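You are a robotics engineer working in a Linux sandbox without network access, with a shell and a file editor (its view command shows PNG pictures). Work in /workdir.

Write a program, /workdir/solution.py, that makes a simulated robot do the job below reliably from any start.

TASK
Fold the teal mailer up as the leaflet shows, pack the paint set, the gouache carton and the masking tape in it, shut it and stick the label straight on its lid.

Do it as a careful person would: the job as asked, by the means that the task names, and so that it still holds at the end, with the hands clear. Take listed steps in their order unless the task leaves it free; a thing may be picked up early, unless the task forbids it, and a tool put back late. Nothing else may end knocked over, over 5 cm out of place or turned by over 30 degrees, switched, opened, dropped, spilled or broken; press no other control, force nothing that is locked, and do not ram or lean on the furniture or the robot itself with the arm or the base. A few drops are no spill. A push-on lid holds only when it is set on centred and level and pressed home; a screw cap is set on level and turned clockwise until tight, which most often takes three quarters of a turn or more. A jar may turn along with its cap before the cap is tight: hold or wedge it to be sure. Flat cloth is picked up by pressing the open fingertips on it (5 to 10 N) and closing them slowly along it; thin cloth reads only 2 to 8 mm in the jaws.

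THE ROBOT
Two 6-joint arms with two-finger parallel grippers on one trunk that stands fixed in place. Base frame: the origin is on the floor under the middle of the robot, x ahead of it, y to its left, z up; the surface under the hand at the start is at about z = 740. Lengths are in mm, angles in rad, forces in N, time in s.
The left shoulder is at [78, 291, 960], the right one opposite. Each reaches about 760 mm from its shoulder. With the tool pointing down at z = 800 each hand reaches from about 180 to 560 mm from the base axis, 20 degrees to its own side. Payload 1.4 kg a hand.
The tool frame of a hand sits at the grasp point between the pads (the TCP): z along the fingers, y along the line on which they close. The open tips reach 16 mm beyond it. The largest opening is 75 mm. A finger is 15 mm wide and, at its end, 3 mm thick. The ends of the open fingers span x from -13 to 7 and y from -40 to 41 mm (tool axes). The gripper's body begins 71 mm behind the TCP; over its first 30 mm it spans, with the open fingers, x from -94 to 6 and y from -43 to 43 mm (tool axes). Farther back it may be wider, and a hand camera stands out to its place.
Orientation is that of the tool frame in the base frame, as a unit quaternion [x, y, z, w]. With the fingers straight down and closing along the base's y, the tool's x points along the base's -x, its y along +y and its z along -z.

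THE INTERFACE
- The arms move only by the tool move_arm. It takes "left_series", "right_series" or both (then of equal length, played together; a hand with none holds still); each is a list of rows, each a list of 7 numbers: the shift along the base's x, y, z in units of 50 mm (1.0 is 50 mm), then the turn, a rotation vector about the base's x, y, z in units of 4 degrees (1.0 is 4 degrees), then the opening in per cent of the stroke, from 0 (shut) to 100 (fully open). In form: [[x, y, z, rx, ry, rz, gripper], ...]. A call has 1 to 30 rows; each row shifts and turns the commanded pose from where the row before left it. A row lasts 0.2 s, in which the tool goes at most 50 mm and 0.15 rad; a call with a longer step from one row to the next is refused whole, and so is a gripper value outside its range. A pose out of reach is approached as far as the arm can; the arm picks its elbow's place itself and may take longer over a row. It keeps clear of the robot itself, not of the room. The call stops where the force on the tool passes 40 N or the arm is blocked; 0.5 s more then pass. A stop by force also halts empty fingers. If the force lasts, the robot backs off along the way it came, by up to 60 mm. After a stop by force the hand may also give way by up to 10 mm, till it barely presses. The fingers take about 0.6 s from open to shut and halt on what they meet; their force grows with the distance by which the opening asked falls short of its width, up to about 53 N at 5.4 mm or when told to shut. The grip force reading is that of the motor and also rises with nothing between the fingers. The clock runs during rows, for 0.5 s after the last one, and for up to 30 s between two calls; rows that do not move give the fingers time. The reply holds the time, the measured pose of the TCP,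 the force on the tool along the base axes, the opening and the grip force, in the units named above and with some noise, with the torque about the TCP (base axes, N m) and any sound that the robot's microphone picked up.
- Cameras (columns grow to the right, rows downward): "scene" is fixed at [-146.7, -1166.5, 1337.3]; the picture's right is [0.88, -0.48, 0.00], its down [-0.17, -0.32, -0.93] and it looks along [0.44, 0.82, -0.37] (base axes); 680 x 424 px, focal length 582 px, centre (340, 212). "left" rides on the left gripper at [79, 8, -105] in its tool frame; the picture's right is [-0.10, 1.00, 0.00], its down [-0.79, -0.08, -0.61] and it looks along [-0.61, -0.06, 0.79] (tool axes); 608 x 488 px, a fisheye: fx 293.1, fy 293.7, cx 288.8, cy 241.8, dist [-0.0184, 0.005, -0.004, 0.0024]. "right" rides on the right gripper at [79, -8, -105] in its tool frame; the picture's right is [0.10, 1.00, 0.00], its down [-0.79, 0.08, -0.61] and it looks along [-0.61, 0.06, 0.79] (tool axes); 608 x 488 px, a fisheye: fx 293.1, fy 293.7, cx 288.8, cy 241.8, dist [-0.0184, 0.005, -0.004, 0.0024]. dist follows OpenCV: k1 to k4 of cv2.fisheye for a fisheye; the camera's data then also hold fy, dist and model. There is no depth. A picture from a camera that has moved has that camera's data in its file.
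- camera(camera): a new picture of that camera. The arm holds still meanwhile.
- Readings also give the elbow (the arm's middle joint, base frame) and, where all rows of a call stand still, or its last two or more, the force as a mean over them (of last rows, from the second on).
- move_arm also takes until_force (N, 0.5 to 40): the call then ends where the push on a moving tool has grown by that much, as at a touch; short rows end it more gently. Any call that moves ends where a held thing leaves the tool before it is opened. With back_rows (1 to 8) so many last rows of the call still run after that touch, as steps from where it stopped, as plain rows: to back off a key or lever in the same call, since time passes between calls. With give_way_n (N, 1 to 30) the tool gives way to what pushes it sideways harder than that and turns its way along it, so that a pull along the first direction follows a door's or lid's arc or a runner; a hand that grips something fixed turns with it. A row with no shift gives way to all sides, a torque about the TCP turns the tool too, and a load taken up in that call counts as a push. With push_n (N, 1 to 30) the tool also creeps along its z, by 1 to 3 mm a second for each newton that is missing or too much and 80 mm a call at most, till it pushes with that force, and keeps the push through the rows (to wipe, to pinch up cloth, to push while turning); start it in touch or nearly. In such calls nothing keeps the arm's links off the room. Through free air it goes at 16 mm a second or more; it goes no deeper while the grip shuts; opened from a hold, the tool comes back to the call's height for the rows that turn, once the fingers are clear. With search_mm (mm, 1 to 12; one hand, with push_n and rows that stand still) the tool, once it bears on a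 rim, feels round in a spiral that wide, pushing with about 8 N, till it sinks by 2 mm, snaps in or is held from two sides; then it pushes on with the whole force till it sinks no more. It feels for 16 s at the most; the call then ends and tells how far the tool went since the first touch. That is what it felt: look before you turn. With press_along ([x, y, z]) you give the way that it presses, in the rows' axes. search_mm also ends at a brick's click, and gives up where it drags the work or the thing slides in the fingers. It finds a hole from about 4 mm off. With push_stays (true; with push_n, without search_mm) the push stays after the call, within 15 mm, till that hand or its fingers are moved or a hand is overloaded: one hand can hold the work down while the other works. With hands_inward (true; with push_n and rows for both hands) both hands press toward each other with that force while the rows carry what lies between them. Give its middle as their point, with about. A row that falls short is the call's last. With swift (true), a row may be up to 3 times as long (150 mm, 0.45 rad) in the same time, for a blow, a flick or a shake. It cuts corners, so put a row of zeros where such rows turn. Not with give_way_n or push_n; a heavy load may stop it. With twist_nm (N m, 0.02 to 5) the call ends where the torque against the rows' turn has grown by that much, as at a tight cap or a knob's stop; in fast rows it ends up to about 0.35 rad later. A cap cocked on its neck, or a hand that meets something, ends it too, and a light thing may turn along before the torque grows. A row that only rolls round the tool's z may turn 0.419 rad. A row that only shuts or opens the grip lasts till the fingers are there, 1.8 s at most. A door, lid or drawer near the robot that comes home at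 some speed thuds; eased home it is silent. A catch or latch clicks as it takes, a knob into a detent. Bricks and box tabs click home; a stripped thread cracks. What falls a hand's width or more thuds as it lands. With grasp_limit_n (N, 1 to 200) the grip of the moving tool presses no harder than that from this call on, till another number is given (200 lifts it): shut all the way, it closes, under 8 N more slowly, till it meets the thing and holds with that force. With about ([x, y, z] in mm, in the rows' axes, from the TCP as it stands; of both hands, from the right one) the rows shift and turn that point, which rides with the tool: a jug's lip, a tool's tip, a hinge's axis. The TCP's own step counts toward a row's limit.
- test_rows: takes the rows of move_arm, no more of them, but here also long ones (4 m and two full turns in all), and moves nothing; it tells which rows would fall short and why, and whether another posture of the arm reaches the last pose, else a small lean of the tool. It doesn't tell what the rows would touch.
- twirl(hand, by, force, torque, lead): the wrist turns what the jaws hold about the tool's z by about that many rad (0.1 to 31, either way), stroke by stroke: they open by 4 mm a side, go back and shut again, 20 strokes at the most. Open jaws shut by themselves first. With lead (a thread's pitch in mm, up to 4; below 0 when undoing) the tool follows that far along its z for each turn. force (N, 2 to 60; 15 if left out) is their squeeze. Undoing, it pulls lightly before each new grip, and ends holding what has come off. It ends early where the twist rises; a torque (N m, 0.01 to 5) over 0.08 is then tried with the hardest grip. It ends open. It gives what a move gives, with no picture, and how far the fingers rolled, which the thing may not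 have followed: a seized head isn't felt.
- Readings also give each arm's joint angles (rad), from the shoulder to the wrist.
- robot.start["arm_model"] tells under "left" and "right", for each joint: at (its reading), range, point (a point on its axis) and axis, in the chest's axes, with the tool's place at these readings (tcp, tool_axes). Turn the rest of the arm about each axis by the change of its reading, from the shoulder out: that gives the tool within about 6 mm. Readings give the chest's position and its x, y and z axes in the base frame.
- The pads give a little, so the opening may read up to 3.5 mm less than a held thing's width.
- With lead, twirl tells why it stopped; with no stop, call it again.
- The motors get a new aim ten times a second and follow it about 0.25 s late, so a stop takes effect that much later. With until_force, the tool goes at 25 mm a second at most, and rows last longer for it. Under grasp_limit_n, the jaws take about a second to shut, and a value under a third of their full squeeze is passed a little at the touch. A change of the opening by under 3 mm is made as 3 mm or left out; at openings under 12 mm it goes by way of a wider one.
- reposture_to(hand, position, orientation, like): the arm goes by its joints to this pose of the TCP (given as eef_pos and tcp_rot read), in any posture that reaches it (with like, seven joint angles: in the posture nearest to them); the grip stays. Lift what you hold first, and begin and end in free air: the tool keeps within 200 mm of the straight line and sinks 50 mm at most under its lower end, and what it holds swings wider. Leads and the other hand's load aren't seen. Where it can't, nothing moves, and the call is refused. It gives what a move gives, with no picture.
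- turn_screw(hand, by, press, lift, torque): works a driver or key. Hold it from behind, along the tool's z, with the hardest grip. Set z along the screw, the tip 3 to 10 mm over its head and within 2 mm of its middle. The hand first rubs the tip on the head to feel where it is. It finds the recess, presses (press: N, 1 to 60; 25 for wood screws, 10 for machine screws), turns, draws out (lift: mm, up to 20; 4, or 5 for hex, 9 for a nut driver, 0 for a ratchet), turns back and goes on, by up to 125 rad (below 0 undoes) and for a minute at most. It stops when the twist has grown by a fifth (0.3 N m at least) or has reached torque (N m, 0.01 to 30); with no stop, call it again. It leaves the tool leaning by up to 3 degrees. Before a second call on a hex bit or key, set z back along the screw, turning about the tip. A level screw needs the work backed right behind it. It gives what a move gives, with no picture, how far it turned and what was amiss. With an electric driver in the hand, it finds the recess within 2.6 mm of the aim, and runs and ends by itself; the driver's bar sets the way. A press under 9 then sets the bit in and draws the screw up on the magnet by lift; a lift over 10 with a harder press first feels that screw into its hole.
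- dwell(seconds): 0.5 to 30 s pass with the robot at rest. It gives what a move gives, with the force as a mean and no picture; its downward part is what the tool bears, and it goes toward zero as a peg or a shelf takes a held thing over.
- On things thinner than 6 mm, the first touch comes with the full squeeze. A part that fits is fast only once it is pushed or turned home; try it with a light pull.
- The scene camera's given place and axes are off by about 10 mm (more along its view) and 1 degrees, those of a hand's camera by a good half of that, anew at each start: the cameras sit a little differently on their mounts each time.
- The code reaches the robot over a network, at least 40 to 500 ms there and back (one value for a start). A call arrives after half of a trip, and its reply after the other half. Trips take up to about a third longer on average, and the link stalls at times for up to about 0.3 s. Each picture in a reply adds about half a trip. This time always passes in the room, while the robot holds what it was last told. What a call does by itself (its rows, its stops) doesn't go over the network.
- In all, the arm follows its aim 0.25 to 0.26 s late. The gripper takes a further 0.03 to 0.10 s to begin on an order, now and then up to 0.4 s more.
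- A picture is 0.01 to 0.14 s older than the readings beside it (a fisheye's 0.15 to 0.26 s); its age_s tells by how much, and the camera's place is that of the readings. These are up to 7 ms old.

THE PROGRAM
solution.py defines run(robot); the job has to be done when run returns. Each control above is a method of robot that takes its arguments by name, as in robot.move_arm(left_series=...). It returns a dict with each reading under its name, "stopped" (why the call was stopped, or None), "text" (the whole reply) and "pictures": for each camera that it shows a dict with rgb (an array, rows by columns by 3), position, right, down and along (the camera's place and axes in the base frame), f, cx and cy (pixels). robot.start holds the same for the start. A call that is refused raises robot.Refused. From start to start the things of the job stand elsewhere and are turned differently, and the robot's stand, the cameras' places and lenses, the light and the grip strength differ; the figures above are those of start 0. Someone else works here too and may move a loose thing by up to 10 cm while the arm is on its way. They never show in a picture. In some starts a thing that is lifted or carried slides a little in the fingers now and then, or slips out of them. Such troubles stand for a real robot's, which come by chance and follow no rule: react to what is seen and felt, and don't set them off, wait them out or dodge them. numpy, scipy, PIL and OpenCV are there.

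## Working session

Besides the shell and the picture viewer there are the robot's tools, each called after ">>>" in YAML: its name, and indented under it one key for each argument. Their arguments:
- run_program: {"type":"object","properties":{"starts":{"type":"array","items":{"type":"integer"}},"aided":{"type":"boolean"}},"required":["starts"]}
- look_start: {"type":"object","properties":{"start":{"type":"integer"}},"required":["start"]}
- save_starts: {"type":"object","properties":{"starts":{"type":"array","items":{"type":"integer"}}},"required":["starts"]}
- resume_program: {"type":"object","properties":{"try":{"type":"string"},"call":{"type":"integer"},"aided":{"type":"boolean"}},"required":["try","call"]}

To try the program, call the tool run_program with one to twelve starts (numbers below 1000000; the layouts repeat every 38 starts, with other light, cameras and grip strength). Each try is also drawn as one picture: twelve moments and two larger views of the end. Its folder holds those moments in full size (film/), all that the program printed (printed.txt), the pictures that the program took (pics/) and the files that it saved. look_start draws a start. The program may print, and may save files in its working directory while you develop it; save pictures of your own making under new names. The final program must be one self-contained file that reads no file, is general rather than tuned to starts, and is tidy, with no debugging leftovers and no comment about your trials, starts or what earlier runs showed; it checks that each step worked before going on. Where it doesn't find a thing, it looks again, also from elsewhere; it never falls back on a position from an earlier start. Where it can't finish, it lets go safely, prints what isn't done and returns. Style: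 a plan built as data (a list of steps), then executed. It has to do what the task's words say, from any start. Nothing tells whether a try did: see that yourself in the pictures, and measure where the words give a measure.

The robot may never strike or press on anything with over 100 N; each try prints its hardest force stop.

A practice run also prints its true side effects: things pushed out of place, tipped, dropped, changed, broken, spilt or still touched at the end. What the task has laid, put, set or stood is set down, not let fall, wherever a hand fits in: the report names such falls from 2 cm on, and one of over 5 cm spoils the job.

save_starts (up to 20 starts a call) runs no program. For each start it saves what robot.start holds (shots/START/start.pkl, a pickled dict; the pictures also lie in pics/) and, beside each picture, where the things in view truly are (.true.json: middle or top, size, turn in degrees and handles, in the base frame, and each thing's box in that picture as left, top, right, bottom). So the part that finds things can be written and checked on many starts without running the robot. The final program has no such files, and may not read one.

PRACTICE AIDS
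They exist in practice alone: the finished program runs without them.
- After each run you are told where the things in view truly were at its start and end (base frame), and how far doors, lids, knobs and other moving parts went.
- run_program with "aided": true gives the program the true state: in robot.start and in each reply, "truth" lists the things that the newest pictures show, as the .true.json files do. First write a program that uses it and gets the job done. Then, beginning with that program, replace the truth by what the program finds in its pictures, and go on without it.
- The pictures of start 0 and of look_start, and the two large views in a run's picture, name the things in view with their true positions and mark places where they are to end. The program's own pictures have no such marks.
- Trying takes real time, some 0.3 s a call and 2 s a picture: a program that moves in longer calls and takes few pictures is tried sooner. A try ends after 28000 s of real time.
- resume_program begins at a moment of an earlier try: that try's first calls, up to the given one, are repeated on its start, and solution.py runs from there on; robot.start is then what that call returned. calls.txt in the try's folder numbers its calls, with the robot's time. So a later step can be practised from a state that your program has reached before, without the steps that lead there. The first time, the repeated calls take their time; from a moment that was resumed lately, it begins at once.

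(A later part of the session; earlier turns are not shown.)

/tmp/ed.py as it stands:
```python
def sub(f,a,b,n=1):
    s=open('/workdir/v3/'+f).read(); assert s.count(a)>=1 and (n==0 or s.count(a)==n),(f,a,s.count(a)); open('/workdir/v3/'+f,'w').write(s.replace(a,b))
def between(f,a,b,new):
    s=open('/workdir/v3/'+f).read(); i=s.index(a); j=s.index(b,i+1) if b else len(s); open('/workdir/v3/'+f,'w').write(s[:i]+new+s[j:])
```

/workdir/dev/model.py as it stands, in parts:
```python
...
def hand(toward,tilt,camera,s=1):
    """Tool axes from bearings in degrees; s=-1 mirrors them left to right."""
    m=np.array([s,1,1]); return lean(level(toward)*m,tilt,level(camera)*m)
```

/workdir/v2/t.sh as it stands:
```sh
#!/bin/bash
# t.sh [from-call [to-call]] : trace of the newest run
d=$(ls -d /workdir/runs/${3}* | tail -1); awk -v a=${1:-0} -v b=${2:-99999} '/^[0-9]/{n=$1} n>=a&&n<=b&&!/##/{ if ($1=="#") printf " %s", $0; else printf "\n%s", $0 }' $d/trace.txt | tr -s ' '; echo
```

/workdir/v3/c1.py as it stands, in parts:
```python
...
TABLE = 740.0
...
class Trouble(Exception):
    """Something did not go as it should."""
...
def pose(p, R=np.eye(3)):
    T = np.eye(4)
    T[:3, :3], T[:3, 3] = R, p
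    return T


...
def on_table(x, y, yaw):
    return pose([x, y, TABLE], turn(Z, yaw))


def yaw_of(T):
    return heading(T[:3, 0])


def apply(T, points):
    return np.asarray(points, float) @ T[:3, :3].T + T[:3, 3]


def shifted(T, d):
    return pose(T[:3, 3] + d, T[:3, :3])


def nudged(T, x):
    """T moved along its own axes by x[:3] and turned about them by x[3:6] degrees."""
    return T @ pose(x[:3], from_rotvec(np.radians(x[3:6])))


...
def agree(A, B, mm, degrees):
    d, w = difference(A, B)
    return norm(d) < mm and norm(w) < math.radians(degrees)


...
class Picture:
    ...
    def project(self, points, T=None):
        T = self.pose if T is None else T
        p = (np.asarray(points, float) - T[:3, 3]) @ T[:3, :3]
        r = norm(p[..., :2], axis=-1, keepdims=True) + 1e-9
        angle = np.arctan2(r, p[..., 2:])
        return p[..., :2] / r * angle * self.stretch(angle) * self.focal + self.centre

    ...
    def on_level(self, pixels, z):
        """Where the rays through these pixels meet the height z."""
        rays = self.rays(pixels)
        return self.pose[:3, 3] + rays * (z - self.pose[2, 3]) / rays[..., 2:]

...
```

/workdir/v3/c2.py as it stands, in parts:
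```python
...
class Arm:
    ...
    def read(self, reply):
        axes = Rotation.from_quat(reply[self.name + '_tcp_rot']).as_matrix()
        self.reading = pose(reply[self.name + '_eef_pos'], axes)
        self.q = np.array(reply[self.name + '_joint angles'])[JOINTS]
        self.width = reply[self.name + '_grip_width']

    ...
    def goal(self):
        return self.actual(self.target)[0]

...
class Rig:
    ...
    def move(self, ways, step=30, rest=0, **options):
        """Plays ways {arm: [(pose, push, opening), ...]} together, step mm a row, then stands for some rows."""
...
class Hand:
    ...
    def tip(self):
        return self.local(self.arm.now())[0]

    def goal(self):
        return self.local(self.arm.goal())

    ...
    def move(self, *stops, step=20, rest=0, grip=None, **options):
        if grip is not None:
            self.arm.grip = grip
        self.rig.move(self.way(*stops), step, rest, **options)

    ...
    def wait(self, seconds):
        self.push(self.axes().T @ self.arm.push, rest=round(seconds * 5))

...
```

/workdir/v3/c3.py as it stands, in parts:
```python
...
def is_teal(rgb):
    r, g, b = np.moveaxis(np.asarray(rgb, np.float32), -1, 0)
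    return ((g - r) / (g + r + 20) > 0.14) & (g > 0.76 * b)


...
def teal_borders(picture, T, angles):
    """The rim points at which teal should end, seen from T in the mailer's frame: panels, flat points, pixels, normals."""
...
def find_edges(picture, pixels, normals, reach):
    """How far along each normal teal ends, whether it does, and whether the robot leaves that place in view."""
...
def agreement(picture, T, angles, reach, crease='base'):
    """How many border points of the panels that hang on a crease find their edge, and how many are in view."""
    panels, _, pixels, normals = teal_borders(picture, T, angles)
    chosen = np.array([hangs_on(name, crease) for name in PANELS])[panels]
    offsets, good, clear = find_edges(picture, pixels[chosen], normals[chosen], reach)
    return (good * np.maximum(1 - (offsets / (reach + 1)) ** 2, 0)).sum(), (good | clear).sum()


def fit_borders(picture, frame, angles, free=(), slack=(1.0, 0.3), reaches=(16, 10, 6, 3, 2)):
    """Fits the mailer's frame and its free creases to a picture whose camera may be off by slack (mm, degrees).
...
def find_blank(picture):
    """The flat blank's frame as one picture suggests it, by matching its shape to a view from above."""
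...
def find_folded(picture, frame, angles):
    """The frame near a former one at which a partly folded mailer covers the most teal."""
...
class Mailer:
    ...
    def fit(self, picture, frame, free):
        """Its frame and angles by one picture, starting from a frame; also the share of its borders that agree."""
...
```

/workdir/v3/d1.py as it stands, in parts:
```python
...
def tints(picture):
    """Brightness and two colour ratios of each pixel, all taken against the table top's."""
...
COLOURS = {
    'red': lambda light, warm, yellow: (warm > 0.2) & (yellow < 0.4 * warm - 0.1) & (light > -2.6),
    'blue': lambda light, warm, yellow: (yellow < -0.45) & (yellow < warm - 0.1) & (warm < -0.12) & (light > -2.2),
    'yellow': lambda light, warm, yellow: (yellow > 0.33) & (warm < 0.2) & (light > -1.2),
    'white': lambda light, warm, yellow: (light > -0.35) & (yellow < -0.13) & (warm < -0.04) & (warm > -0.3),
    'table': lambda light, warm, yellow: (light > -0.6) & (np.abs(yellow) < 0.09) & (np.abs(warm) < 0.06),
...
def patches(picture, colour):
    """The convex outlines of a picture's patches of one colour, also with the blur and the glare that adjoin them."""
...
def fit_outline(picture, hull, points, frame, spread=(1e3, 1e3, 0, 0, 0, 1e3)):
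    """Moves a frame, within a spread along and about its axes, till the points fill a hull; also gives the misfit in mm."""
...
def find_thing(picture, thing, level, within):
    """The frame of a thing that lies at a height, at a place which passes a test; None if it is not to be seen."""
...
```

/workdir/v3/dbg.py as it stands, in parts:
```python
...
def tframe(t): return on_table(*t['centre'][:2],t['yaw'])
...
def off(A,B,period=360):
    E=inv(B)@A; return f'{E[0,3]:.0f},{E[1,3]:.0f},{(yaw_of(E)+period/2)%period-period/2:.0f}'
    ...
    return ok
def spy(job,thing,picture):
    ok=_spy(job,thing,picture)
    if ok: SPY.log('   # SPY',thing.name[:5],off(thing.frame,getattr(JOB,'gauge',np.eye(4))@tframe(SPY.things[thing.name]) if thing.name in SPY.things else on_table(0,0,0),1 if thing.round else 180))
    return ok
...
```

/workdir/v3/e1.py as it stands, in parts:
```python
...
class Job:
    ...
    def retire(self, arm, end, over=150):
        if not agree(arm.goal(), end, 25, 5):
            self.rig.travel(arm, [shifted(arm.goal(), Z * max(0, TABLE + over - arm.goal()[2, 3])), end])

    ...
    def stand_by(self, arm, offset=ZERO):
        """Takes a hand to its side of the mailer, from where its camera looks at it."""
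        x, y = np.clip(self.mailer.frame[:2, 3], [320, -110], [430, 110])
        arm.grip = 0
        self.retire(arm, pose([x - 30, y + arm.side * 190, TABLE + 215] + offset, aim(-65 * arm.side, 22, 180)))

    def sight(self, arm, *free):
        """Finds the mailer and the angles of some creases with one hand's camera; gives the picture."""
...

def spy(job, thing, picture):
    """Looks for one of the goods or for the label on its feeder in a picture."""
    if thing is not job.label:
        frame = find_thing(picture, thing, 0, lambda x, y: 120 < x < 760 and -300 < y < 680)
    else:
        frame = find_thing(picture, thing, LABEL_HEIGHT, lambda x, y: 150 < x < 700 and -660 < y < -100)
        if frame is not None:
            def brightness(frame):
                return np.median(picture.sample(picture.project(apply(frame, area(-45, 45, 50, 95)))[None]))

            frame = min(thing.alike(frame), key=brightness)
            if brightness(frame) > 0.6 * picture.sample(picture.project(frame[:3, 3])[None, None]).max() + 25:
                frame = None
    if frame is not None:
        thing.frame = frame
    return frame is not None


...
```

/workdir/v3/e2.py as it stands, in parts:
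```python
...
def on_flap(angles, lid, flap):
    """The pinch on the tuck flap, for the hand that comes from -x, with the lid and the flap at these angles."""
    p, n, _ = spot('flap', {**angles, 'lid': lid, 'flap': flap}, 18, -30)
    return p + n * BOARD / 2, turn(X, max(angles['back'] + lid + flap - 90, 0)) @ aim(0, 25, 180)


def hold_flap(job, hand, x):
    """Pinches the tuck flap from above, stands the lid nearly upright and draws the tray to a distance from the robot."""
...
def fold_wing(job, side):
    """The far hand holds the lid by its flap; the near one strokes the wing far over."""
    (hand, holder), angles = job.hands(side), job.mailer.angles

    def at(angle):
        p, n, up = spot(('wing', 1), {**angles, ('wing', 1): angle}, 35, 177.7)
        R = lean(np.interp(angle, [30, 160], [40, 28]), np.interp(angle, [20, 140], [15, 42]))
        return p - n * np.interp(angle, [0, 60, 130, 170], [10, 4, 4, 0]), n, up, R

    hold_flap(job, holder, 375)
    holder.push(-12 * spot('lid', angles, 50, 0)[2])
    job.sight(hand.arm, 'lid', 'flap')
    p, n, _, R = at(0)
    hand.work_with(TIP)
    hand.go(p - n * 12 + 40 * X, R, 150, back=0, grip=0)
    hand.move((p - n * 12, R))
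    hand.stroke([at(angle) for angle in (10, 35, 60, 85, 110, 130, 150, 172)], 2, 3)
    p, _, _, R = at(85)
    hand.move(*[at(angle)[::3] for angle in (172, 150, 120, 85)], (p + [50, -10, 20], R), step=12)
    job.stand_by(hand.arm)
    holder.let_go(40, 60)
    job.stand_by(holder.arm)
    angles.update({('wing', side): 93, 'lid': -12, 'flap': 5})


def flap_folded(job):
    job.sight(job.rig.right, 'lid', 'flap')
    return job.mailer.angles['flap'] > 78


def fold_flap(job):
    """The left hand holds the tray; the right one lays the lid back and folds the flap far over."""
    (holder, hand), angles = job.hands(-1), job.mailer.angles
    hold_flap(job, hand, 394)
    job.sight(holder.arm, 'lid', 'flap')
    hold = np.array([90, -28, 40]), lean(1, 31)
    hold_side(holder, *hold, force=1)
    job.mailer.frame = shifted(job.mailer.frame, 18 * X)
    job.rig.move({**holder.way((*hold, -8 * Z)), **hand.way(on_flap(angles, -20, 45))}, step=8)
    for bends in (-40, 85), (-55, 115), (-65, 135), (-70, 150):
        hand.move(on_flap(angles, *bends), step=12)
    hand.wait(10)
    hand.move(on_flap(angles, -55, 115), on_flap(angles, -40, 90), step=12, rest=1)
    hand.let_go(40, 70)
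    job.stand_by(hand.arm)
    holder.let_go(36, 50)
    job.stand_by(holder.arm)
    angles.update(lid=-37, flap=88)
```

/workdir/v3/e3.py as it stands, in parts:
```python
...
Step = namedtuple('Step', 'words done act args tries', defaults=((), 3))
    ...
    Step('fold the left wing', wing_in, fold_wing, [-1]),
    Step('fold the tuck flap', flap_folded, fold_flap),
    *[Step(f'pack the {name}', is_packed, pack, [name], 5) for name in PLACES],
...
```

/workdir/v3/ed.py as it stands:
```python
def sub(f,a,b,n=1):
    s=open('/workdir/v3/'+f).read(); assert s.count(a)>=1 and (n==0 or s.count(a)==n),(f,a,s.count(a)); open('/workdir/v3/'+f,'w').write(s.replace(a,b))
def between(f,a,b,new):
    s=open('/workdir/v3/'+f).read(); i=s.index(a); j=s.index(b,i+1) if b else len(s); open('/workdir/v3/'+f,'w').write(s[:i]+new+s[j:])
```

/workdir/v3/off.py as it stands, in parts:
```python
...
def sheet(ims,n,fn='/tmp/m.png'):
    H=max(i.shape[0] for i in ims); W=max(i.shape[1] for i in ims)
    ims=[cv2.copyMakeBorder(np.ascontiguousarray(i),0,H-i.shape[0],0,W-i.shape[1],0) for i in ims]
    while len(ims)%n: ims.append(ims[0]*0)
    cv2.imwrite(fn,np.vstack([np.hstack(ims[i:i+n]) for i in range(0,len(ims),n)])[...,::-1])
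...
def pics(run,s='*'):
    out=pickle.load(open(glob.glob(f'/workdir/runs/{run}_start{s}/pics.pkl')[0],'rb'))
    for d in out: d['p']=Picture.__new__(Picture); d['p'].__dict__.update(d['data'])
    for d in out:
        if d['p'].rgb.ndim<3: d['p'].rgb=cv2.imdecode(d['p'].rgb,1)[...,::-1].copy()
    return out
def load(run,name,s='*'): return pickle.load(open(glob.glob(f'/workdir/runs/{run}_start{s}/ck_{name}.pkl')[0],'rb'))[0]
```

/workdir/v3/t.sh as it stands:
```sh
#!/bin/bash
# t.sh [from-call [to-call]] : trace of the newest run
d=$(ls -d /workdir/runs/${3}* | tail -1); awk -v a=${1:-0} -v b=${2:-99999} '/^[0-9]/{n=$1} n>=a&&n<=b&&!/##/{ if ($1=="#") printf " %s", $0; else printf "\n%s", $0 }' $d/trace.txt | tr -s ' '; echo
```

```bash
cd /workdir/v3; cat > u.sh <<'E'
#!/bin/bash
./t.sh "$@" | sed 's/# STEP\([0-9]*\)[^#]*/#S\1 /; s/ *$//' | cut -c1-${W:-150} | grep -v '|$' | tr '\n' ';'; echo
E
chmod +x u.sh; ./u.sh 380 600
```

```text
;383 R 29,88,183 e-1,-0,3 w2 !fl | li=-14 fl=13 @=(383,1,741,-85,0);384 R 30,70,184 e-0,-2,1 w2 !fl | li=-13 fl=10 @=(388,2,742,-83,1) # SEE 1,1,1 fl=5/10;386 L -91,-52,84 e-1,2,2 w38 | fr=90 li=-12 @=(389,2,742,-83,1) lBODY2;387 L -90,-29,40 e-0,-1,-0 w38 | lBODY-3;388 L -91,-28,39 e-1,-0,-1 w9 !Tl,Il,Ol | @=(389,1,742,-82,0);390 L -90,-32,40 e-0,-4,0 f0,0,-8 w9 !Tl,Il R 30,79,178 e-0,-7,3 w2 !fl | li=-19 fl=42 @=(402,2,742,-83,0);391 R 29,111,155 e-1,-3,2 w2 !fl | ba=87 li=-37 fl=83 @=(402,2,742,-82,0);392 R 31,131,131 e1,0,2 w2 !fl | li=-50 fl=113 @=(402,2,741,-82,0);393 R 28,139,111 e-2,0,2 w2 !fl | ba=86 li=-60 fl=134 @=(402,2,742,-82,0);394 R 29,142,101 e-1,1,4 w2 !fl | ba=85 li=-63 fl=148 @=(403,2,742,-82,0);395 R 29,142,101 e-1,1,4 w2 !fl | ba=86 @=(403,2,741,-82,0);396 R 29,142,101 e-1,1,4 w2 !fl | @=(403,3,741,-82,0);397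 R 31,113,152 e1,0,-0 w2 | li=-40 fl=91;399 R 30,113,152 e0,0,0 w40 | li=-36 fl=89;401 R 180,-49,201 e-0,1,-1 w0 | ba=89;402 L -91,-25,43 e-1,3,3 w9 | @=(409,1,745,-82,1);403 L -90,-23,44 e0,5,4 w36 | Il=97 @=(410,2,741,-82,0);405 L -187,1,201 e-0,2,-1 w0 | # SEE -1,1,-0 #S17;407 R 312,-181,204 e0,2,-1 w0 | # SEE 3,1,-0 fl=121/89 # ACT 17 pack gouache carton;409 L -378,40,69 e0,0,2 w75 | # SPY gouac -1,-1,-1;420 L -1,6,88 e-1,-0,-0 w34 | Wr=94;423 L -0,21,14 e-0,-1,2 w0 | @=(412,2,741,-82,0);426 L -186,1,202 e1,1,0 w0 | # SEE 3,3,-0 fl=121/89 t1.7 # SPY gouac -5,-5,-0 #S18 # SEE 3,3,-0 fl=121/89 # ACT 18 pack paint set;429 L -363,155,68 e-1,-0,1 w74 | # SPY paint -0,-1,-0;439 L -28,-11,14 e1,-0,4 w60 !fr | fr=89 @=(413,3,741,-81,0);440 L -29,-11,89 e-0,0,1 w61 | li=-35;442 L -187,0,204 e-0,0,2 w0 | # SEE 9,11,-1 fl=120/89 t4.0 # SPY paint 9,5,-6 #S19 # SEE 9,11,-1 fl=120/89 t4.0 # ACT 19 pack masking tape;445 L -505,89,70 e-0,1,3 w75 | # SPY maski -0,-0,-0;453 L 40,-12,22 e-1,0,0 w49 | li=-36 @=(414,2,741,-81,0);454 L 39,-13,9 e-2,-1,-1 f0,0,-1 w49 | @=(415,2,741,-81,0);455 L 40,-11,13 e-1,1,3 w56 | @=(418,2,741,-80,0);458 L -186,1,204 e0,0,3 w0 | # SEE 6,7,0 fl=84/89 t1.7 # SPY maski -5,-5,0 #S20;460 R 176,-58,203 e-2,1,1 w0 | # SEE -3,-1,0 # ACT 20 shut_lid;467 R 19,18,125 e-1,8,5 f0,-1,-1 w0 | fr=90 ba=91 li=32 @=(417,2,741,-80,0);469 R 17,18,114 e-3,10,7 f-0,-1,-2 w0 | li=38;470 R 18,11,108 e-2,3,1 f-0,-1,-3 w0 | li=46;471 R 18,9,106 e-2,1,-1 f-0,-2,-2 w0 | li=49 @=(417,1,741,-80,0);472 R 20,2,99 e0,1,-0 f0,-2,-2 w0 | li=57 @=(417,1,741,-81,0);475 L 11,-58,93 e1,-2,1 w0 R 17,7,102 e-3,8,5 w0 | li=53 fl=98;476 L 10,-56,91 e0,-0,-1 f1,1,-1 w0 R 17,5,102 e-3,6,5 f0,-1,-0 w0 | fl=100;477 L 10,-56,91 e0,-0,-1 f0,1,-1 w0 R 17,5,101 e-3,6,4 f0,-1,-1 w0 | li=54;478 L 9,-56,92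 e-1,0,0 f0,1,-0 w0 R 18,4,101 e-2,5,4 f1,-1,-1 w0 | li=55;479 L 13,-54,83 e3,-5,0 f0,1,-0 w0 R 19,-2,94 e-1,0,-1 f1,-2,-1 w0 | li=63 fl=105;480 L 12,-51,83 e2,-2,-0 f0,2,-1 w0 R 19,-3,94 e-1,-0,-1 f1,-2,-1 w0 | fl=109;481 L 10,-52,74 e0,-2,-0 f-0,2,-1 w0 R 19,-4,90 e-1,2,1 f1,-2,-1 w0 | li=67 fl=112;482 L 11,-50,75 e1,-1,0 f0,2,-1 w0 R 20,-5,90 e0,1,1 f1,-2,-1 w0 | fl=115;483 L 8,-52,66 e-2,0,-2 f0,2,-1 w0 R 20,-7,85 e-0,2,2 f1,-2,-1 w0 | li=72 fl=114;484 L 7,-53,65 e-3,-1,-3 f0,2,-1 w0 R 20,-8,83 e0,1,0 f1,-2,-2 w0 | li=73 fl=112;485 L 7,-53,61 e-3,1,-4 f0,2,-1 w0 R 20,-8,81 e-0,3,4 f1,-2,-2 w0 | li=76;486 L 7,-55,63 e-3,-1,-3 f-0,1,1 w0 R 20,-9,78 e0,2,1 f1,-2,-3 w0 | li=79 fl=110;487 L 10,-78,75 e0,1,2 w0 | fl=99;489 R 22,-16,64 e2,8,6 f-0,-0,-3 w0 | fr=89 li=91 fl=90 @=(412,-1,741,-82,0);490 R 21,-15,64 e1,8,6 f0,-0,-7 w0 | fl=89;492 R 19,-3,111 e-1,-1,-1 w0 | li=90;495 R 176,-58,199 e-1,0,-2 w0 | 310,18,-3,z75,t0 # SEE -3,2,-0 li=105/90 fl=114/89 #S21 # SEE 7,5,2 li=105/90 fl=114/89 # ACT 21 stick_label;498 R 366,32,163 e1,-0,-2 w0 | 310,18,-3,z75,t0 # SPY label 3,-1,-0;500 R 326,-53,95 e-0,-1,-2 w44 | 310,18,-3,z75,t0;501 R 329,-20,80 e0,1,-1 w44 | 310,18,-3,z75,t0;502 R 328,-19,84 e-1,2,3 w0 | 308,15,0,z81,t32;503 R 329,-16,93 e-1,5,12 f0,0,3 w0 | 310,22,-5,z86,t11;504 R 329,-21,139 e-0,0,-1 w0 | 311,16,-5,z121,t35 # SEE 7,5,2 li=127/90 fl=114/89;506 R 26,-17,110 e0,-3,-4 w0 | 11,6,-1,z92,t38;507 L -61,-1,80 e1,-1,2 w75 | 11,5,0,z91,t41;508 L -60,0,76 e2,0,2 w75 | 11,5,0,z91,t41;509 L -62,0,66 e0,0,6 f0,0,-6 w75 | li=91 11,5,0,z91,t41;510 R 25,-22,71 e-1,-0,-2 w0 | fl=88 10,5,-3,z67,t10 # SEE 3,1,0 li=127/91 fl=114/88 # LAB 16,3,-1 true 10,5,-3,z67,t10;512 R 12,-19,71 e-2,1,-2 w0 | -8,2,-2,z67,t9 # SEE 3,1,0 li=127/91 fl=114/88 # LAB -2,-1,-4 true -8,2,-2,z67,t9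;514 R 16,-16,73 e-1,2,-0 w0 | -7,2,2,z67,t10 # SEE 3,1,0 li=127/91 fl=114/88 # LAB -1,0,0 true -7,2,2,z67,t10;516 L -57,2,75 e1,-0,-1 w75 | li=84 fl=95 @=(413,-2,741,-82,0) -8,1,2,z69,t6;517 L -56,4,80 e2,2,4 w0 | -8,1,2,z69,t6;518 L -23,19,77 e1,1,3 w0 | -8,1,2,z69,t6;519 L -22,19,66 e2,1,6 f0,0,-6 w0 | li=91 fl=89 -8,1,2,z66,t17;520 L -22,18,76 e2,0,0 w0 | -8,1,2,z66,t15;521 L -23,18,75 e1,-0,-1 w0 | -8,1,2,z66,t15;522 L 0,24,77 e0,2,3 w0 | -8,1,2,z66,t15;523 L 2,24,70 e2,2,10 f0,0,-6 w0 | li=86 fl=94 -8,1,2,z67,t3;524 R 17,-15,72 e-1,3,-3 w10 !li,Tr | li=88 fl=92 @=(412,-2,741,-82,0) -7,1,1,z66,t1;525 R 47,-46,95 e-1,1,-1 w10 | -7,1,1,z60,t1;526 R 66,-64,109 e-2,2,-1 w10 | -7,1,1,z59,t1;527 R 302,-185,203 e-1,1,-2 w10 | li=89 fl=90 -7,1,1,z58,t0;528 L 0,22,76 e0,-0,-0 w0 | li=73 fl=101 -7,3,1,z73,t16;529 L 26,21,76 e0,1,2 w0 | -7,3,1,z73,t16;530 L 29,22,68 e3,2,8 f0,0,-6 w0 | li=89 fl=90 -6,1,1,z58,t0;531 L 27,20,77 e1,-0,1 w0 | li=74 fl=101 -7,3,1,z72,t15;532 L 31,-10,81 e5,10,7 w0 | li=75 fl=100 @=(403,-5,741,-85,0) -7,4,1,z71,t14;533 L 31,-12,66 e5,8,6 f0,0,-6 w0 | li=91 fl=90 -7,1,1,z56,t2;534 L 28,-20,77 e2,-0,1 w0 | -7,1,1,z56,t2;535 L 1,-1,76 e1,-1,2 w0 | -7,1,1,z56,t2;536 L -0,0,66 e-0,0,6 f0,0,-6 w0 | fl=89 -7,1,1,z56,t2;537 L -1,1,78 e-1,1,2 w0 | -7,1,1,z56,t2;538 L -26,-20,73 e0,-0,-1 w0 | -7,1,1,z56,t2;539 L -27,-20,65 e-1,0,5 f0,0,-6 w0 | -7,1,1,z56,t2;540 L -25,-19,77 e1,1,1 w0 | -7,1,1,z56,t2;541 L -26,21,77 e0,1,3 w0 | -7,1,1,z56,t2;542 L -27,21,66 e-1,1,6 f0,0,-6 w0 | fl=88 -7,1,1,z56,t2;543 L -26,21,78 e0,1,2 w0 | -7,1,1,z56,t2;544 L -187,-0,203 e0,-1,1 w0 | -7,1,1,z56,t2 # SEE 2,1,-0 li=127/91 fl=114/88 # ACT 21 stick_label;546 R 364,77,167 e0,2,2 w0 | -7,1,1,z56,t2;548 R 101,-120,273 e-1,0,-2 w0 | -7,1,1,z56,t2;550 R 320,-147,274 e-0,3,-1 w0 | -7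,1,1,z56,t2;552 R 531,-157,275 e-0,1,-0 w0 | -7,1,1,z56,t2;554 R 439,-39,255 e-2,1,0 w0 | -7,1,1,z56,t2;556 R 219,-10,255 e-3,1,0 w0 | -7,1,1,z56,t2;558 R 52,4,255 e-0,-1,0 w0 | -7,1,1,z56,t2;560 L -190,1,204 e-0,1,1 w0 | -7,1,1,z56,t2;561 L -190,1,205 e-0,1,2 w0 | -7,1,1,z56,t2;562 L -190,1,205 e-0,1,2 w0 | -7,1,1,z56,t2;563 L -348,-102,206 e-1,1,1 w0 | -7,1,1,z56,t2;564 R 52,4,255 e-0,0,-1 w0 | -7,1,1,z56,t2;565 R 51,4,255 e-0,1,-0 w0 | -7,1,1,z56,t2;566 R 51,4,255 e-0,1,-0 w0 | -7,1,1,z56,t2;567 R 308,-161,204 e-1,-1,-1 w0 | -7,1,1,z56,t2;568 L -185,-8,205 e1,1,3 w0 | -7,1,1,z56,t2 # SEE 3,0,-0 li=127/91 fl=114/88;570 L -186,-8,207 e1,1,3 w0 | -7,1,1,z56,t2;571 L -186,-8,207 e1,1,3 w0 | -7,1,1,z56,t2;572 L -186,-8,207 e1,1,3 w0 | -7,1,1,z56,t2;573 L -349,-101,208 e-1,1,3 w0 | -7,1,1,z56,t2;574 R 306,-160,203 e-1,-0,-1 w0 | -7,1,1,z56,t2;575 R 306,-160,203 e-1,-0,-1 w0 | -7,1,1,z56,t2;576 R 306,-160,203 e-1,-0,-1 w0 | -7,1,1,z56,t2;
```

```bash
cd /workdir/v3; cat > /tmp/a.py <<'E'
exec(open('/workdir/v3/off.py').read())
P=pics('143'); print([d['call'] for d in P])
c=lambda n:[d for d in P if d['call']==n][0]['p'].rgb
im=cv2.imread('/workdir/runs/143_start11/film.png')[...,::-1]; print(im.shape)
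sheet([c(443)[:400],c(515)[:400],c(545)[:400],cv2.resize(im[600:,:im.shape[1]//2],(608,400))],2)
E
python3 /tmp/a.py; sed -n 88,249p c3.py
```

```text
[380, 385, 406, 408, 410, 427, 428, 430, 443, 444, 446, 459, 461, 496, 497, 499, 505, 511, 513, 515, 545, 547, 549, 551, 553, 555, 557, 559, 569]
(1000, 1280, 3)


def carried(poses, points):
    return np.einsum('nij,nj->ni', poses[:, :3, :3], points) + poses[:, :3, 3]


# ---------------------------------------------------------------- seeing the mailer

def is_teal(rgb):
    r, g, b = np.moveaxis(np.asarray(rgb, np.float32), -1, 0)
    return ((g - r) / (g + r + 20) > 0.14) & (g > 0.76 * b)


def teal_votes(rgb):
    """1 for the mailer's teal, 0 for what is as dark as the robot, and -1 for all else."""
    return np.where(is_teal(rgb), 1.0, -1.0 * (rgb[..., 0] > 85))


def sight_lines(poses, eye, rays):
    """How far each ray goes till it meets each panel; infinite where it misses."""
    back = inv(poses)
    eyes, rays = back[:, :3, :3] @ eye + back[:, :3, 3], np.einsum('kij,nj->kni', back[:, :3, :3], rays)
    t = (BOARD * (eyes[:, 2:] > BOARD / 2) - eyes[:, 2:]) / (rays[..., 2] + 1e-9)
    hit = panel_at(eyes[:, None] + rays * t[..., None]) == np.arange(len(poses))[:, None]
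    return np.where(hit & (t > 0), t, np.inf)


def teal_borders(picture, T, angles):
    """The rim points at which teal should end, seen from T in the mailer's frame: panels, flat points, pixels, normals."""
    poses, eye = panel_poses(angles), T[:3, 3]
    P = poses[RIM_PANEL]
    upper = ((eye - carried(P, RIM)) * P[:, :3, 2]).sum(1, keepdims=True) > BOARD / 2
    near, far = RIM + Z * BOARD * upper, RIM + Z * BOARD * ~upper
    uv, *others = (picture.project(carried(P, p), T) for p in (near, near + RIM_WAY, near + RIM_OUT, far))
    along, out, edge = np.array(others) - uv
    normals = along[:, ::-1] * [1, -1] / (norm(along, axis=1, keepdims=True) + 1e-9)
    normals *= np.sign((out * normals).sum(1, keepdims=True))
    inside, *outside = (sight_lines(poses, eye, picture.rays(uv + k * normals, T)) for k in (-2.5, 1.5, 4))
    own = inside[RIM_PANEL, np.arange(len(RIM))]
    shown = np.isfinite(own) & (np.minimum(inside, outside[0]).min(0) > np.minimum(own, norm(carried(P, near) - eye, axis=1)) - 3)
    alone = np.isinf(outside).all((0, 1)) | RIM_CUT & ((edge * normals).sum(1) > 1.3)
    keep = shown & alone & (norm(along, axis=1) > 0.2)
    return RIM_PANEL[keep], near[keep], uv[keep], normals[keep]


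def find_edges(picture, pixels, normals, reach):
    """How far along each normal teal ends, whether it does, and whether the robot leaves that place in view."""
    t = np.arange(-reach - 4, reach + 4.01, 0.5)
    rgb = picture.sample(np.r_[pixels[:, None] + t[:, None] * normals[:, None], np.zeros((1, len(t), 2))])[:-1]
    green, tint = rgb[..., 1], rgb[..., 1] - rgb[..., 0]
    k, rows = np.arange(8, len(t) - 8), np.arange(len(pixels))[:, None]
    fall = tint[:, k - 2] + tint[:, k - 1] - tint[:, k + 1] - tint[:, k + 2]
    fall *= is_teal(rgb)[:, k - 5] & (tint[:, k + 3] < 0.6 * tint[:, k - 5]) & (green[:, k + 8] > 0.6 * green[:, k - 5])
    fall *= 1 - 0.5 * np.abs(t[k]) / reach
    window = fall.argmax(1)[:, None] + 8 + np.arange(-4, 5)
    slope = np.maximum(tint[rows, window - 1] - tint[rows, window + 1], 0) ** 2 + 1e-6
    clear = (teal_votes(rgb[:, len(t) // 2 + np.array([-8, 8])]) != 0).all(1)
    return (slope * t[window]).sum(1) / slope.sum(1), fall.max(1) > 12, clear


def agreement(picture, T, angles, reach, crease='base'):
    """How many border points of the panels that hang on a crease find their edge, and how many are in view."""
    panels, _, pixels, normals = teal_borders(picture, T, angles)
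    chosen = np.array([hangs_on(name, crease) for name in PANELS])[panels]
    offsets, good, clear = find_edges(picture, pixels[chosen], normals[chosen], reach)
    return (good * np.maximum(1 - (offsets / (reach + 1)) ** 2, 0)).sum(), (good | clear).sum()


def fit_borders(picture, frame, angles, free=(), slack=(1.0, 0.3), reaches=(16, 10, 6, 3, 2)):
    """Fits the mailer's frame and its free creases to a picture whose camera may be off by slack (mm, degrees).

    Gives the frame, the angles and the camera's pose in that frame.
    """
    spread = np.r_[30, 30, 8, np.repeat(slack, 3), [15] * len(free)]
    x = np.zeros(len(spread))

    def state(x):
        F = nudged(frame, [x[0], x[1], 0, 0, 0, x[2]])
        return F, {**angles, **{name: angles.get(name, 0) + d for name, d in zip(free, x[9:])}}, inv(F) @ nudged(picture.pose, x[3:9])

    for reach in reaches:
        _, bent, T = state(x)
        panels, points, pixels, normals = teal_borders(picture, T, bent)
        offsets, good, _ = find_edges(picture, pixels, normals, reach)
        if good.sum() < 12:
            break

        def misfit(x):
            _, bent, T = state(x)
            return (((picture.project(carried(panel_poses(bent)[panels], points), T) - pixels) * normals).sum(1) - offsets)[good]

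        errors = misfit(x)
        J = np.array([(misfit(x + 0.05 * e) - errors) / 0.05 for e in np.eye(len(x))]).T
        for _ in range(6):
            scale = max(0.5, 1.5 * np.median(np.abs(errors)))
            W = J.T / (1 + (errors / (2 * scale)) ** 2) / 4
            step = -np.linalg.solve(W @ J + np.diag(spread ** -2.0), W @ errors + x / spread ** 2)
            x, errors = x + step, errors + J @ step
    return state(x)


def find_blank(picture):
    """The flat blank's frame as one picture suggests it, by matching its shape to a view from above."""
    cell = 6.0
    xs, ys = np.arange(-100, 950, cell), np.arange(-650, 650, cell)
    grid = np.stack([*np.meshgrid(xs, ys), np.full((len(ys), len(xs)), TABLE)], -1)
    votes, best = np.float32(teal_votes(picture.sample(picture.project(grid)))), (0, np.eye(4))
    patch = np.stack([*np.meshgrid(*[np.arange(-50, 51) * cell] * 2), np.zeros((101, 101))], -1)
    for yaw in range(0, 360, 4):
        shape = np.float32(panel_at(patch @ turn(Z, yaw)) >= 0)
        shape = 2 * shape - cv2.dilate(shape, np.ones((13, 13)))
        _, score, _, (i, j) = cv2.minMaxLoc(cv2.filter2D(votes, -1, shape, borderType=cv2.BORDER_CONSTANT))
        best = max(best, (score, on_table(xs[i], ys[j], yaw)), key=lambda b: b[0])
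    return best[1]


def find_folded(picture, frame, angles):
    """The frame near a former one at which a partly folded mailer covers the most teal."""
    points = carried(panel_poses(angles)[RIM_PANEL], RIM - RIM_OUT * 5)[::5]
    shifts = np.stack([*np.mgrid[-130:131:10, -130:131:10], np.zeros((27, 27))], -1).reshape(-1, 3)
    best = (-np.inf, frame)
    for yaw in range(-42, 43, 6):
        F = nudged(frame, [0, 0, 0, 0, 0, yaw])
        scores = teal_votes(picture.sample(picture.project(apply(F, points) + shifts[:, None]))).sum(1)
        best = max(best, (scores.max(), shifted(F, shifts[scores.argmax()])), key=lambda b: b[0])
    return best[1]


class Mailer:
    """Where the mailer is taken to lie, and how far each of its creases is taken to be bent."""

    def __init__(self):
        self.frame, self.angles = None, dict.fromkeys(PANELS, 0.0)

    def points(self):
        return apply(self.frame, carried(panel_poses(self.angles)[RIM_PANEL], RIM))

    def fit(self, picture, frame, free):
        """Its frame and angles by one picture, starting from a frame; also the share of its borders that agree."""
        frame, angles, T = fit_borders(picture, frame, self.angles, free)
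        for crease in free:
            found, shown = agreement(picture, T, angles, 2, crease)
            if found < 0.7 * shown + 2:
                def score(angle):
                    found, shown = agreement(picture, T, {**angles, crease: angle}, 5, crease)
                    return found - 0.4 * shown - abs(angle - self.angles[crease]) / 40

                frame, angles, T = fit_borders(picture, frame, {**angles, crease: max(range(-48, 125, 6), key=score)},
                                               free, reaches=(6, 3, 2))
        found, shown = agreement(picture, T, angles, 2)
        return found / max(shown, 50), frame, angles

    def locate(self, picture, free):
        """Updates the frame and the free creases; gives whether the picture showed the mailer clearly."""
        best = self.fit(picture, self.frame, free)
        if best[0] < 0.7:
            rough = find_blank(picture) if self.angles['back'] < 20 else find_folded(picture, self.frame, self.angles)
            best = max(best, self.fit(picture, rough, free), key=lambda b: b[0])
        if best[0] > 0.5:
            self.frame = best[1]
            self.angles.update(best[2])
        return best[0] > 0.5
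```

View /tmp/m.png

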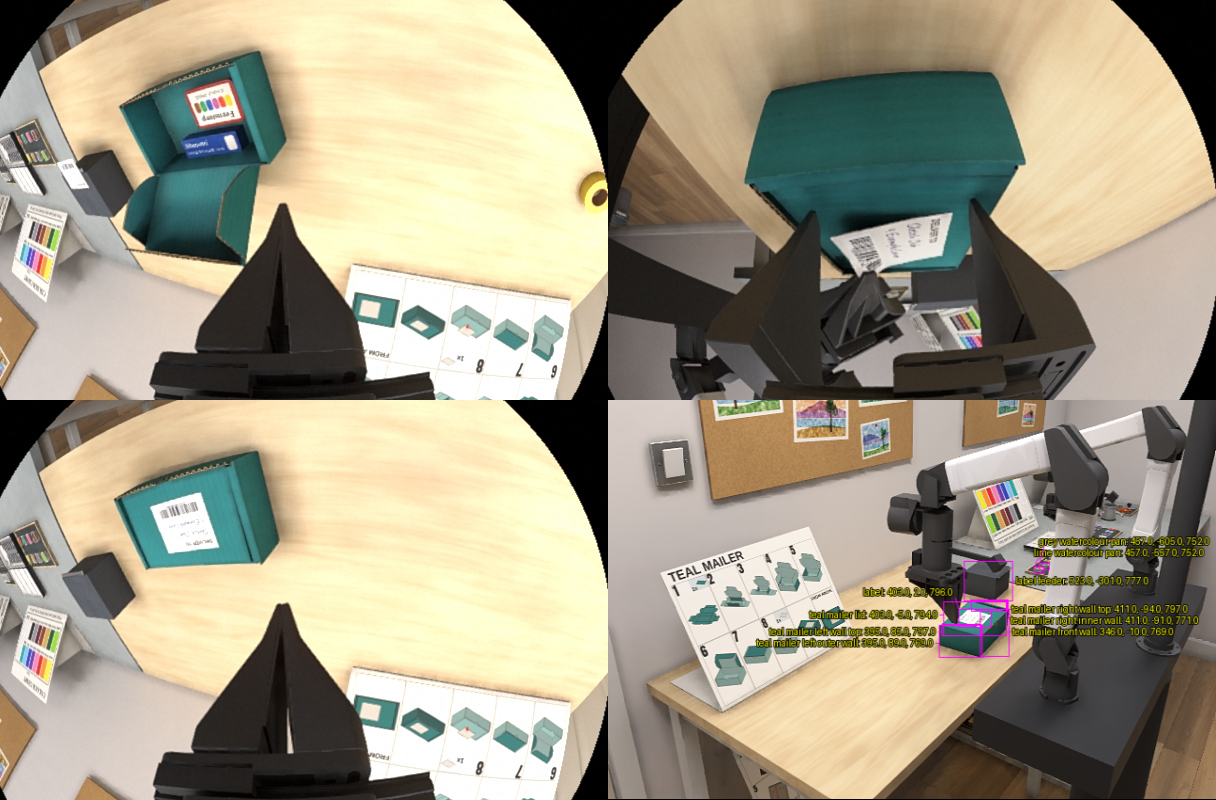

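```bash
cd /workdir/v3; grep -n 'heard' ../runs/143_start11/trace.txt | cut -c1-200; cat > /tmp/a.py <<'E'
exec(open('/workdir/v3/off.py').read())
P=pics('143'); ims=[]
for n in 406,443,496,497,505,545:
    d=[d for d in P if d['call']==n][0]; p=d['p']; F=d['gauge']@tframe(d['F']); A={**d['angles'],**d['A']}
    F2,A2,T=fit_borders(p,F,A,()); print(n,d['arm'],off(F2,F),agreement(p,T,A,2),{k:round(A[k],1) for k in ('back','lid','flap','front')})
    _,_,uv,nn=teal_borders(p,T,A); o,g,c=find_edges(p,uv,nn,3); c0=(uv.mean(0)-[100,100]).astype(int).clip(0)
    im=cv2.resize(p.rgb[c0[1]:c0[1]+200,c0[0]:c0[0]+200],None,fx=2,fy=2,interpolation=cv2.INTER_CUBIC)
    for u,gg in zip(uv,g): cv2.circle(im,tuple(((u-c0+.5)*2).astype(int).tolist()),1,(255,0,255) if gg else (255,0,0),-1)
    ims.append(im)
sheet(ims,3)
E
python3 /tmp/a.py
```

```text
406 right -0,1,-0 (np.float64(198.3301691491651), np.int64(228)) {'back': 89.2, 'lid': -35.6, 'flap': 88.8, 'front': 89.5}
443 left 10,7,-0 (np.float64(139.16443988023093), np.int64(210)) {'back': 89.2, 'lid': -35.0, 'flap': 88.7, 'front': 89.1}
496 right -1,1,0 (np.float64(147.37459249134812), np.int64(160)) {'back': 91.3, 'lid': 90.2, 'flap': 89.4, 'front': 89.1}
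497 left 1,1,0 (np.float64(74.19835876391338), np.int64(101)) {'back': 91.3, 'lid': 90.2, 'flap': 89.4, 'front': 89.1}
505 left 1,1,0 (np.float64(73.30311127523503), np.int64(98)) {'back': 91.3, 'lid': 90.2, 'flap': 89.4, 'front': 89.1}
545 left 2,0,-0 (np.float64(118.92325072048683), np.int64(140)) {'back': 91.1, 'lid': 91.1, 'flap': 88.4, 'front': 89.3}
```

View /tmp/m.png

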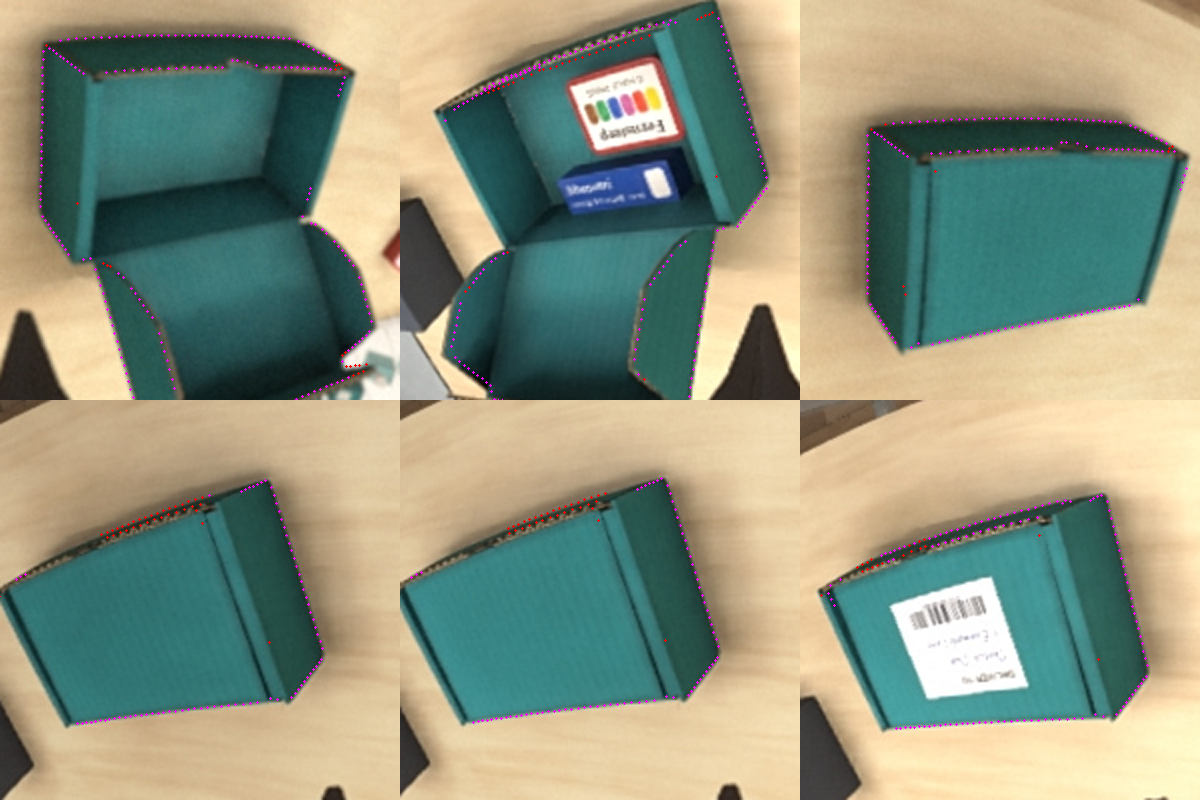

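```bash
cd /workdir/v3; cat > /tmp/a.py <<'E'
exec(open('/workdir/v3/off.py').read())
for run,s,lo in ('143',11,0),('138',13,300),('138',25,364):
  for d in pics(run,s):
    if d['call']<lo or d['call']>546 or (run=='138' and d['call']>lo+75): continue
    p=d['p']; F=d['gauge']@tframe(d['F']); A={**d['angles'],'lid':d['A']['lid']+2,'flap':d['A']['flap']-3}
    if norm(p.pose[:2,3]-F[:2,3])>300: continue
    o=[]
    for re_ in (16,10,6,3,2),(6,3,2):
        F2,A2,T=fit_borders(p,nudged(F,[3,-2,0,0,0,1]),A,['lid']*(A['lid']<80),reaches=re_); f,n=agreement(p,T,A2,2); o.append(f'{off(F2,F)} {f/n:.2f}')
    if o[0]!=o[1] or f/n<.75: print(d['call'],d['arm'][0],*o,end=' | ')
  print()
P=pics('143'); d=[d for d in P if d['call']==545][0]; p=d['p']; J=load('143','21.1')
uv=p.project(apply(J.mailer.frame,[25,28,58])).astype(int); print(p.rgb[uv[1],uv[0]],tints(p)[:,uv[1],uv[0]])
for h in patches(p,'white'):
    top=p.on_level(h,TABLE+58); r=cv2.minAreaRect(np.float32(top[:,:2]))
    if abs(r[0][1])<100: print(r,[fit_outline(p,h,J.label.points,shifted(on_table(*r[0],r[2]+a),Z*58))[1] for a in (0,90)])
E
python3 /tmp/a.py
```

```text
408 l 2,1,0 0.79 2,2,0 0.84 | 427 l 2,3,1 0.80 2,3,0 0.77 | 443 l 7,9,-0 0.69 5,6,1 0.75 | 444 l 7,9,-0 0.69 4,5,1 0.72 | 459 l 6,7,0 0.83 5,6,0 0.82 | 497 l 2,1,0 0.82 2,1,0 0.81 | 505 l 2,1,0 0.76 1,1,0 0.76 | 511 l 3,0,-0 0.84 3,0,0 0.82 | 515 l 3,0,-0 0.85 4,0,-0 0.83 | 
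303 l -1,2,1 0.88 -1,1,1 0.88 | 316 r -0,-0,-0 0.92 -0,-0,-0 0.93 | 342 l 1,10,0 0.67 1,2,0 0.68 | 348 l 1,4,2 0.78 1,2,1 0.85 | 367 l 2,4,3 0.72 1,2,1 0.85 | 373 l 3,-1,1 0.75 3,-2,-0 0.79 | 
403 l -1,6,1 0.68 -1,1,1 0.71 | 409 l -0,0,0 0.85 -0,0,0 0.86 | 
[ 73 152 149] [-0.5 -0.7 -0.2]
```

```bash
cd /workdir/v3; cat > /tmp/a.py <<'E'
exec(open('/workdir/v3/off.py').read())
P=pics('143'); d=[d for d in P if d['call']==545][0]; p=d['p']; J=load('143','21.1')
uv=p.project(apply(J.mailer.frame,[-35,-10,56])).astype(int); print(uv,p.rgb[uv[1],uv[0]],tints(p)[:,uv[1],uv[0]].tolist())
for h in patches(p,'white'):
    top=p.on_level(h,TABLE+58); r=cv2.minAreaRect(np.float32(top[:,:2])); print(np.round([*h.min(0),*h.max(0)]),np.round([*r[0],*r[1]]))
m=COLOURS['white'](*tints(p)); im=p.rgb.copy(); im[m]=(255,0,0); sheet([im[:300,:400]],1)
E
python3 /tmp/a.py
```

```text
[201 118] [255 255 255] [0.03125286102294922, -0.03125254437327385, -0.2120267152786255]
[  0.  55. 120. 253.] [ 477. -491.  354.  531.]
[  0. 181.  30. 205.] [ 582. -968.  351.  103.]
[450. 308. 562. 354.] [691. 490. 269. 108.]
[434. 393. 469. 426.] [1296.  607.  515.  122.]
[477. 398. 508. 429.] [1295.  782.  550.  114.]
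[ 99. 421. 146. 467.] [-688.  913.  197.  603.]
[ 58. 449. 102. 487.] [-176.  642.   99.  145.]
```

```bash
cd /workdir/v3; python3 - <<'E'
from ed import *
sub('d1.py','(yellow < -0.13) & (warm < -0.04) & (warm > -0.3)','(yellow < -0.12) & (warm < 0.01) & (warm > -0.3)')
between('c3.py','    def fit(self, picture, frame, free):',None,'''    def fit(self, picture, frame, free, reaches):
        """Its frame and angles by one picture, starting from a frame; also the share of its borders that agree."""
        frame, angles, T = fit_borders(picture, frame, self.angles, free, reaches=reaches)
        for crease in free:
            found, shown = agreement(picture, T, angles, 2, crease)
            if found < 0.7 * shown + 2:
                def score(angle):
                    found, shown = agreement(picture, T, {**angles, crease: angle}, 5, crease)
                    return found - 0.4 * shown - abs(angle - self.angles[crease]) / 40

                angle = max(range(-48, 91 if crease == 'lid' else 115, 6), key=score)
                frame, angles, T = fit_borders(picture, frame, {**angles, crease: angle}, free, reaches=NEAR)
        angles['lid'] = min(angles['lid'], 91)
        found, shown = agreement(picture, T, angles, 2)
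        return found / max(shown, 50), frame, angles

    def locate(self, picture, free):
        """Updates the frame and the free creases; gives whether the picture showed the mailer clearly."""
        fits = [self.fit(picture, self.frame, free, reaches) for reaches in (NEAR, FAR)]
        if max(fit[0] for fit in fits) < 0.7:
            rough = find_blank(picture) if self.angles['back'] < 20 else find_folded(picture, self.frame, self.angles)
            fits.append(self.fit(picture, rough, free, FAR))
        share, frame, angles = max(fits, key=lambda fit: fit[0])
        if share > 0.5:
            self.frame = frame
            self.angles.update(angles)
        return share > 0.5
''')
sub('c3.py','reaches=(16, 10, 6, 3, 2)):','reaches=FAR):')
sub('c3.py','def is_teal(rgb):','NEAR, FAR = (6, 3, 2), (16, 10, 6, 3, 2)        # how far off an edge is sought in each round of a fit, in pixels\n\n\ndef is_teal(rgb):')
sub('e1.py','''        arm.grip = 0
        self.retire(arm, pose([x - 30, y''','''        askew = np.interp(arm.side * (yaw_of(self.mailer.frame) + 90), [0, 10, 30], [0, 35, 0])
        arm.grip = 0
        self.retire(arm, pose([x - 30 - askew, y''')
sub('e1.py','def spy(job, thing, picture):','def spy(job, thing, picture, level=0):')
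sub('e1.py','find_thing(picture, thing, 0, lambda','find_thing(picture, thing, level, lambda')
sub('dbg.py','def spy(job,thing,picture):\n    ok=_spy(job,thing,picture)','def spy(job,thing,*a):\n    ok=_spy(job,thing,*a)')
between('e2.py','def flap_folded','def fold_flap','')
sub('e2.py','''    hold_flap(job, hand, 394)
''','''    job.sight(hand.arm, 'lid', 'flap')
    hold_flap(job, hand, 394)
''')
sub('e2.py','''    hand.wait(10)
    hand.move(on_flap(angles, -55''','''    hand.wait(10)
    if norm(hand.tip() - hand.goal()[0]) > 12 or hand.arm.width < 0.8:
        raise Trouble('the flap does not go all the way over')
    hand.move(on_flap(angles, -55''')
sub('e3.py',"Step('fold the tuck flap', flap_folded, fold_flap)","Step('fold the tuck flap', lambda job: job.mailer.angles['flap'] > 78, fold_flap)")
E
grep -h 'fl=1[0-9][0-9]' ../runs/137_start11/trace.txt | cut -c1-120 | head
```

```text
399 R 1,150,153 e-29,5,60 w2 !li,fl | fr=89 li=-29 Wr=93 fl=119 @=(442,47,741,-73,0)
400 R 2,151,153 e-28,5,59 w2 !li,fl | li=-30 Wr=92 fl=120 @=(442,47,741,-74,0)
401 R 2,151,153 e-28,5,59 w2 !li,fl | fl=121 @=(441,47,741,-74,0)
```

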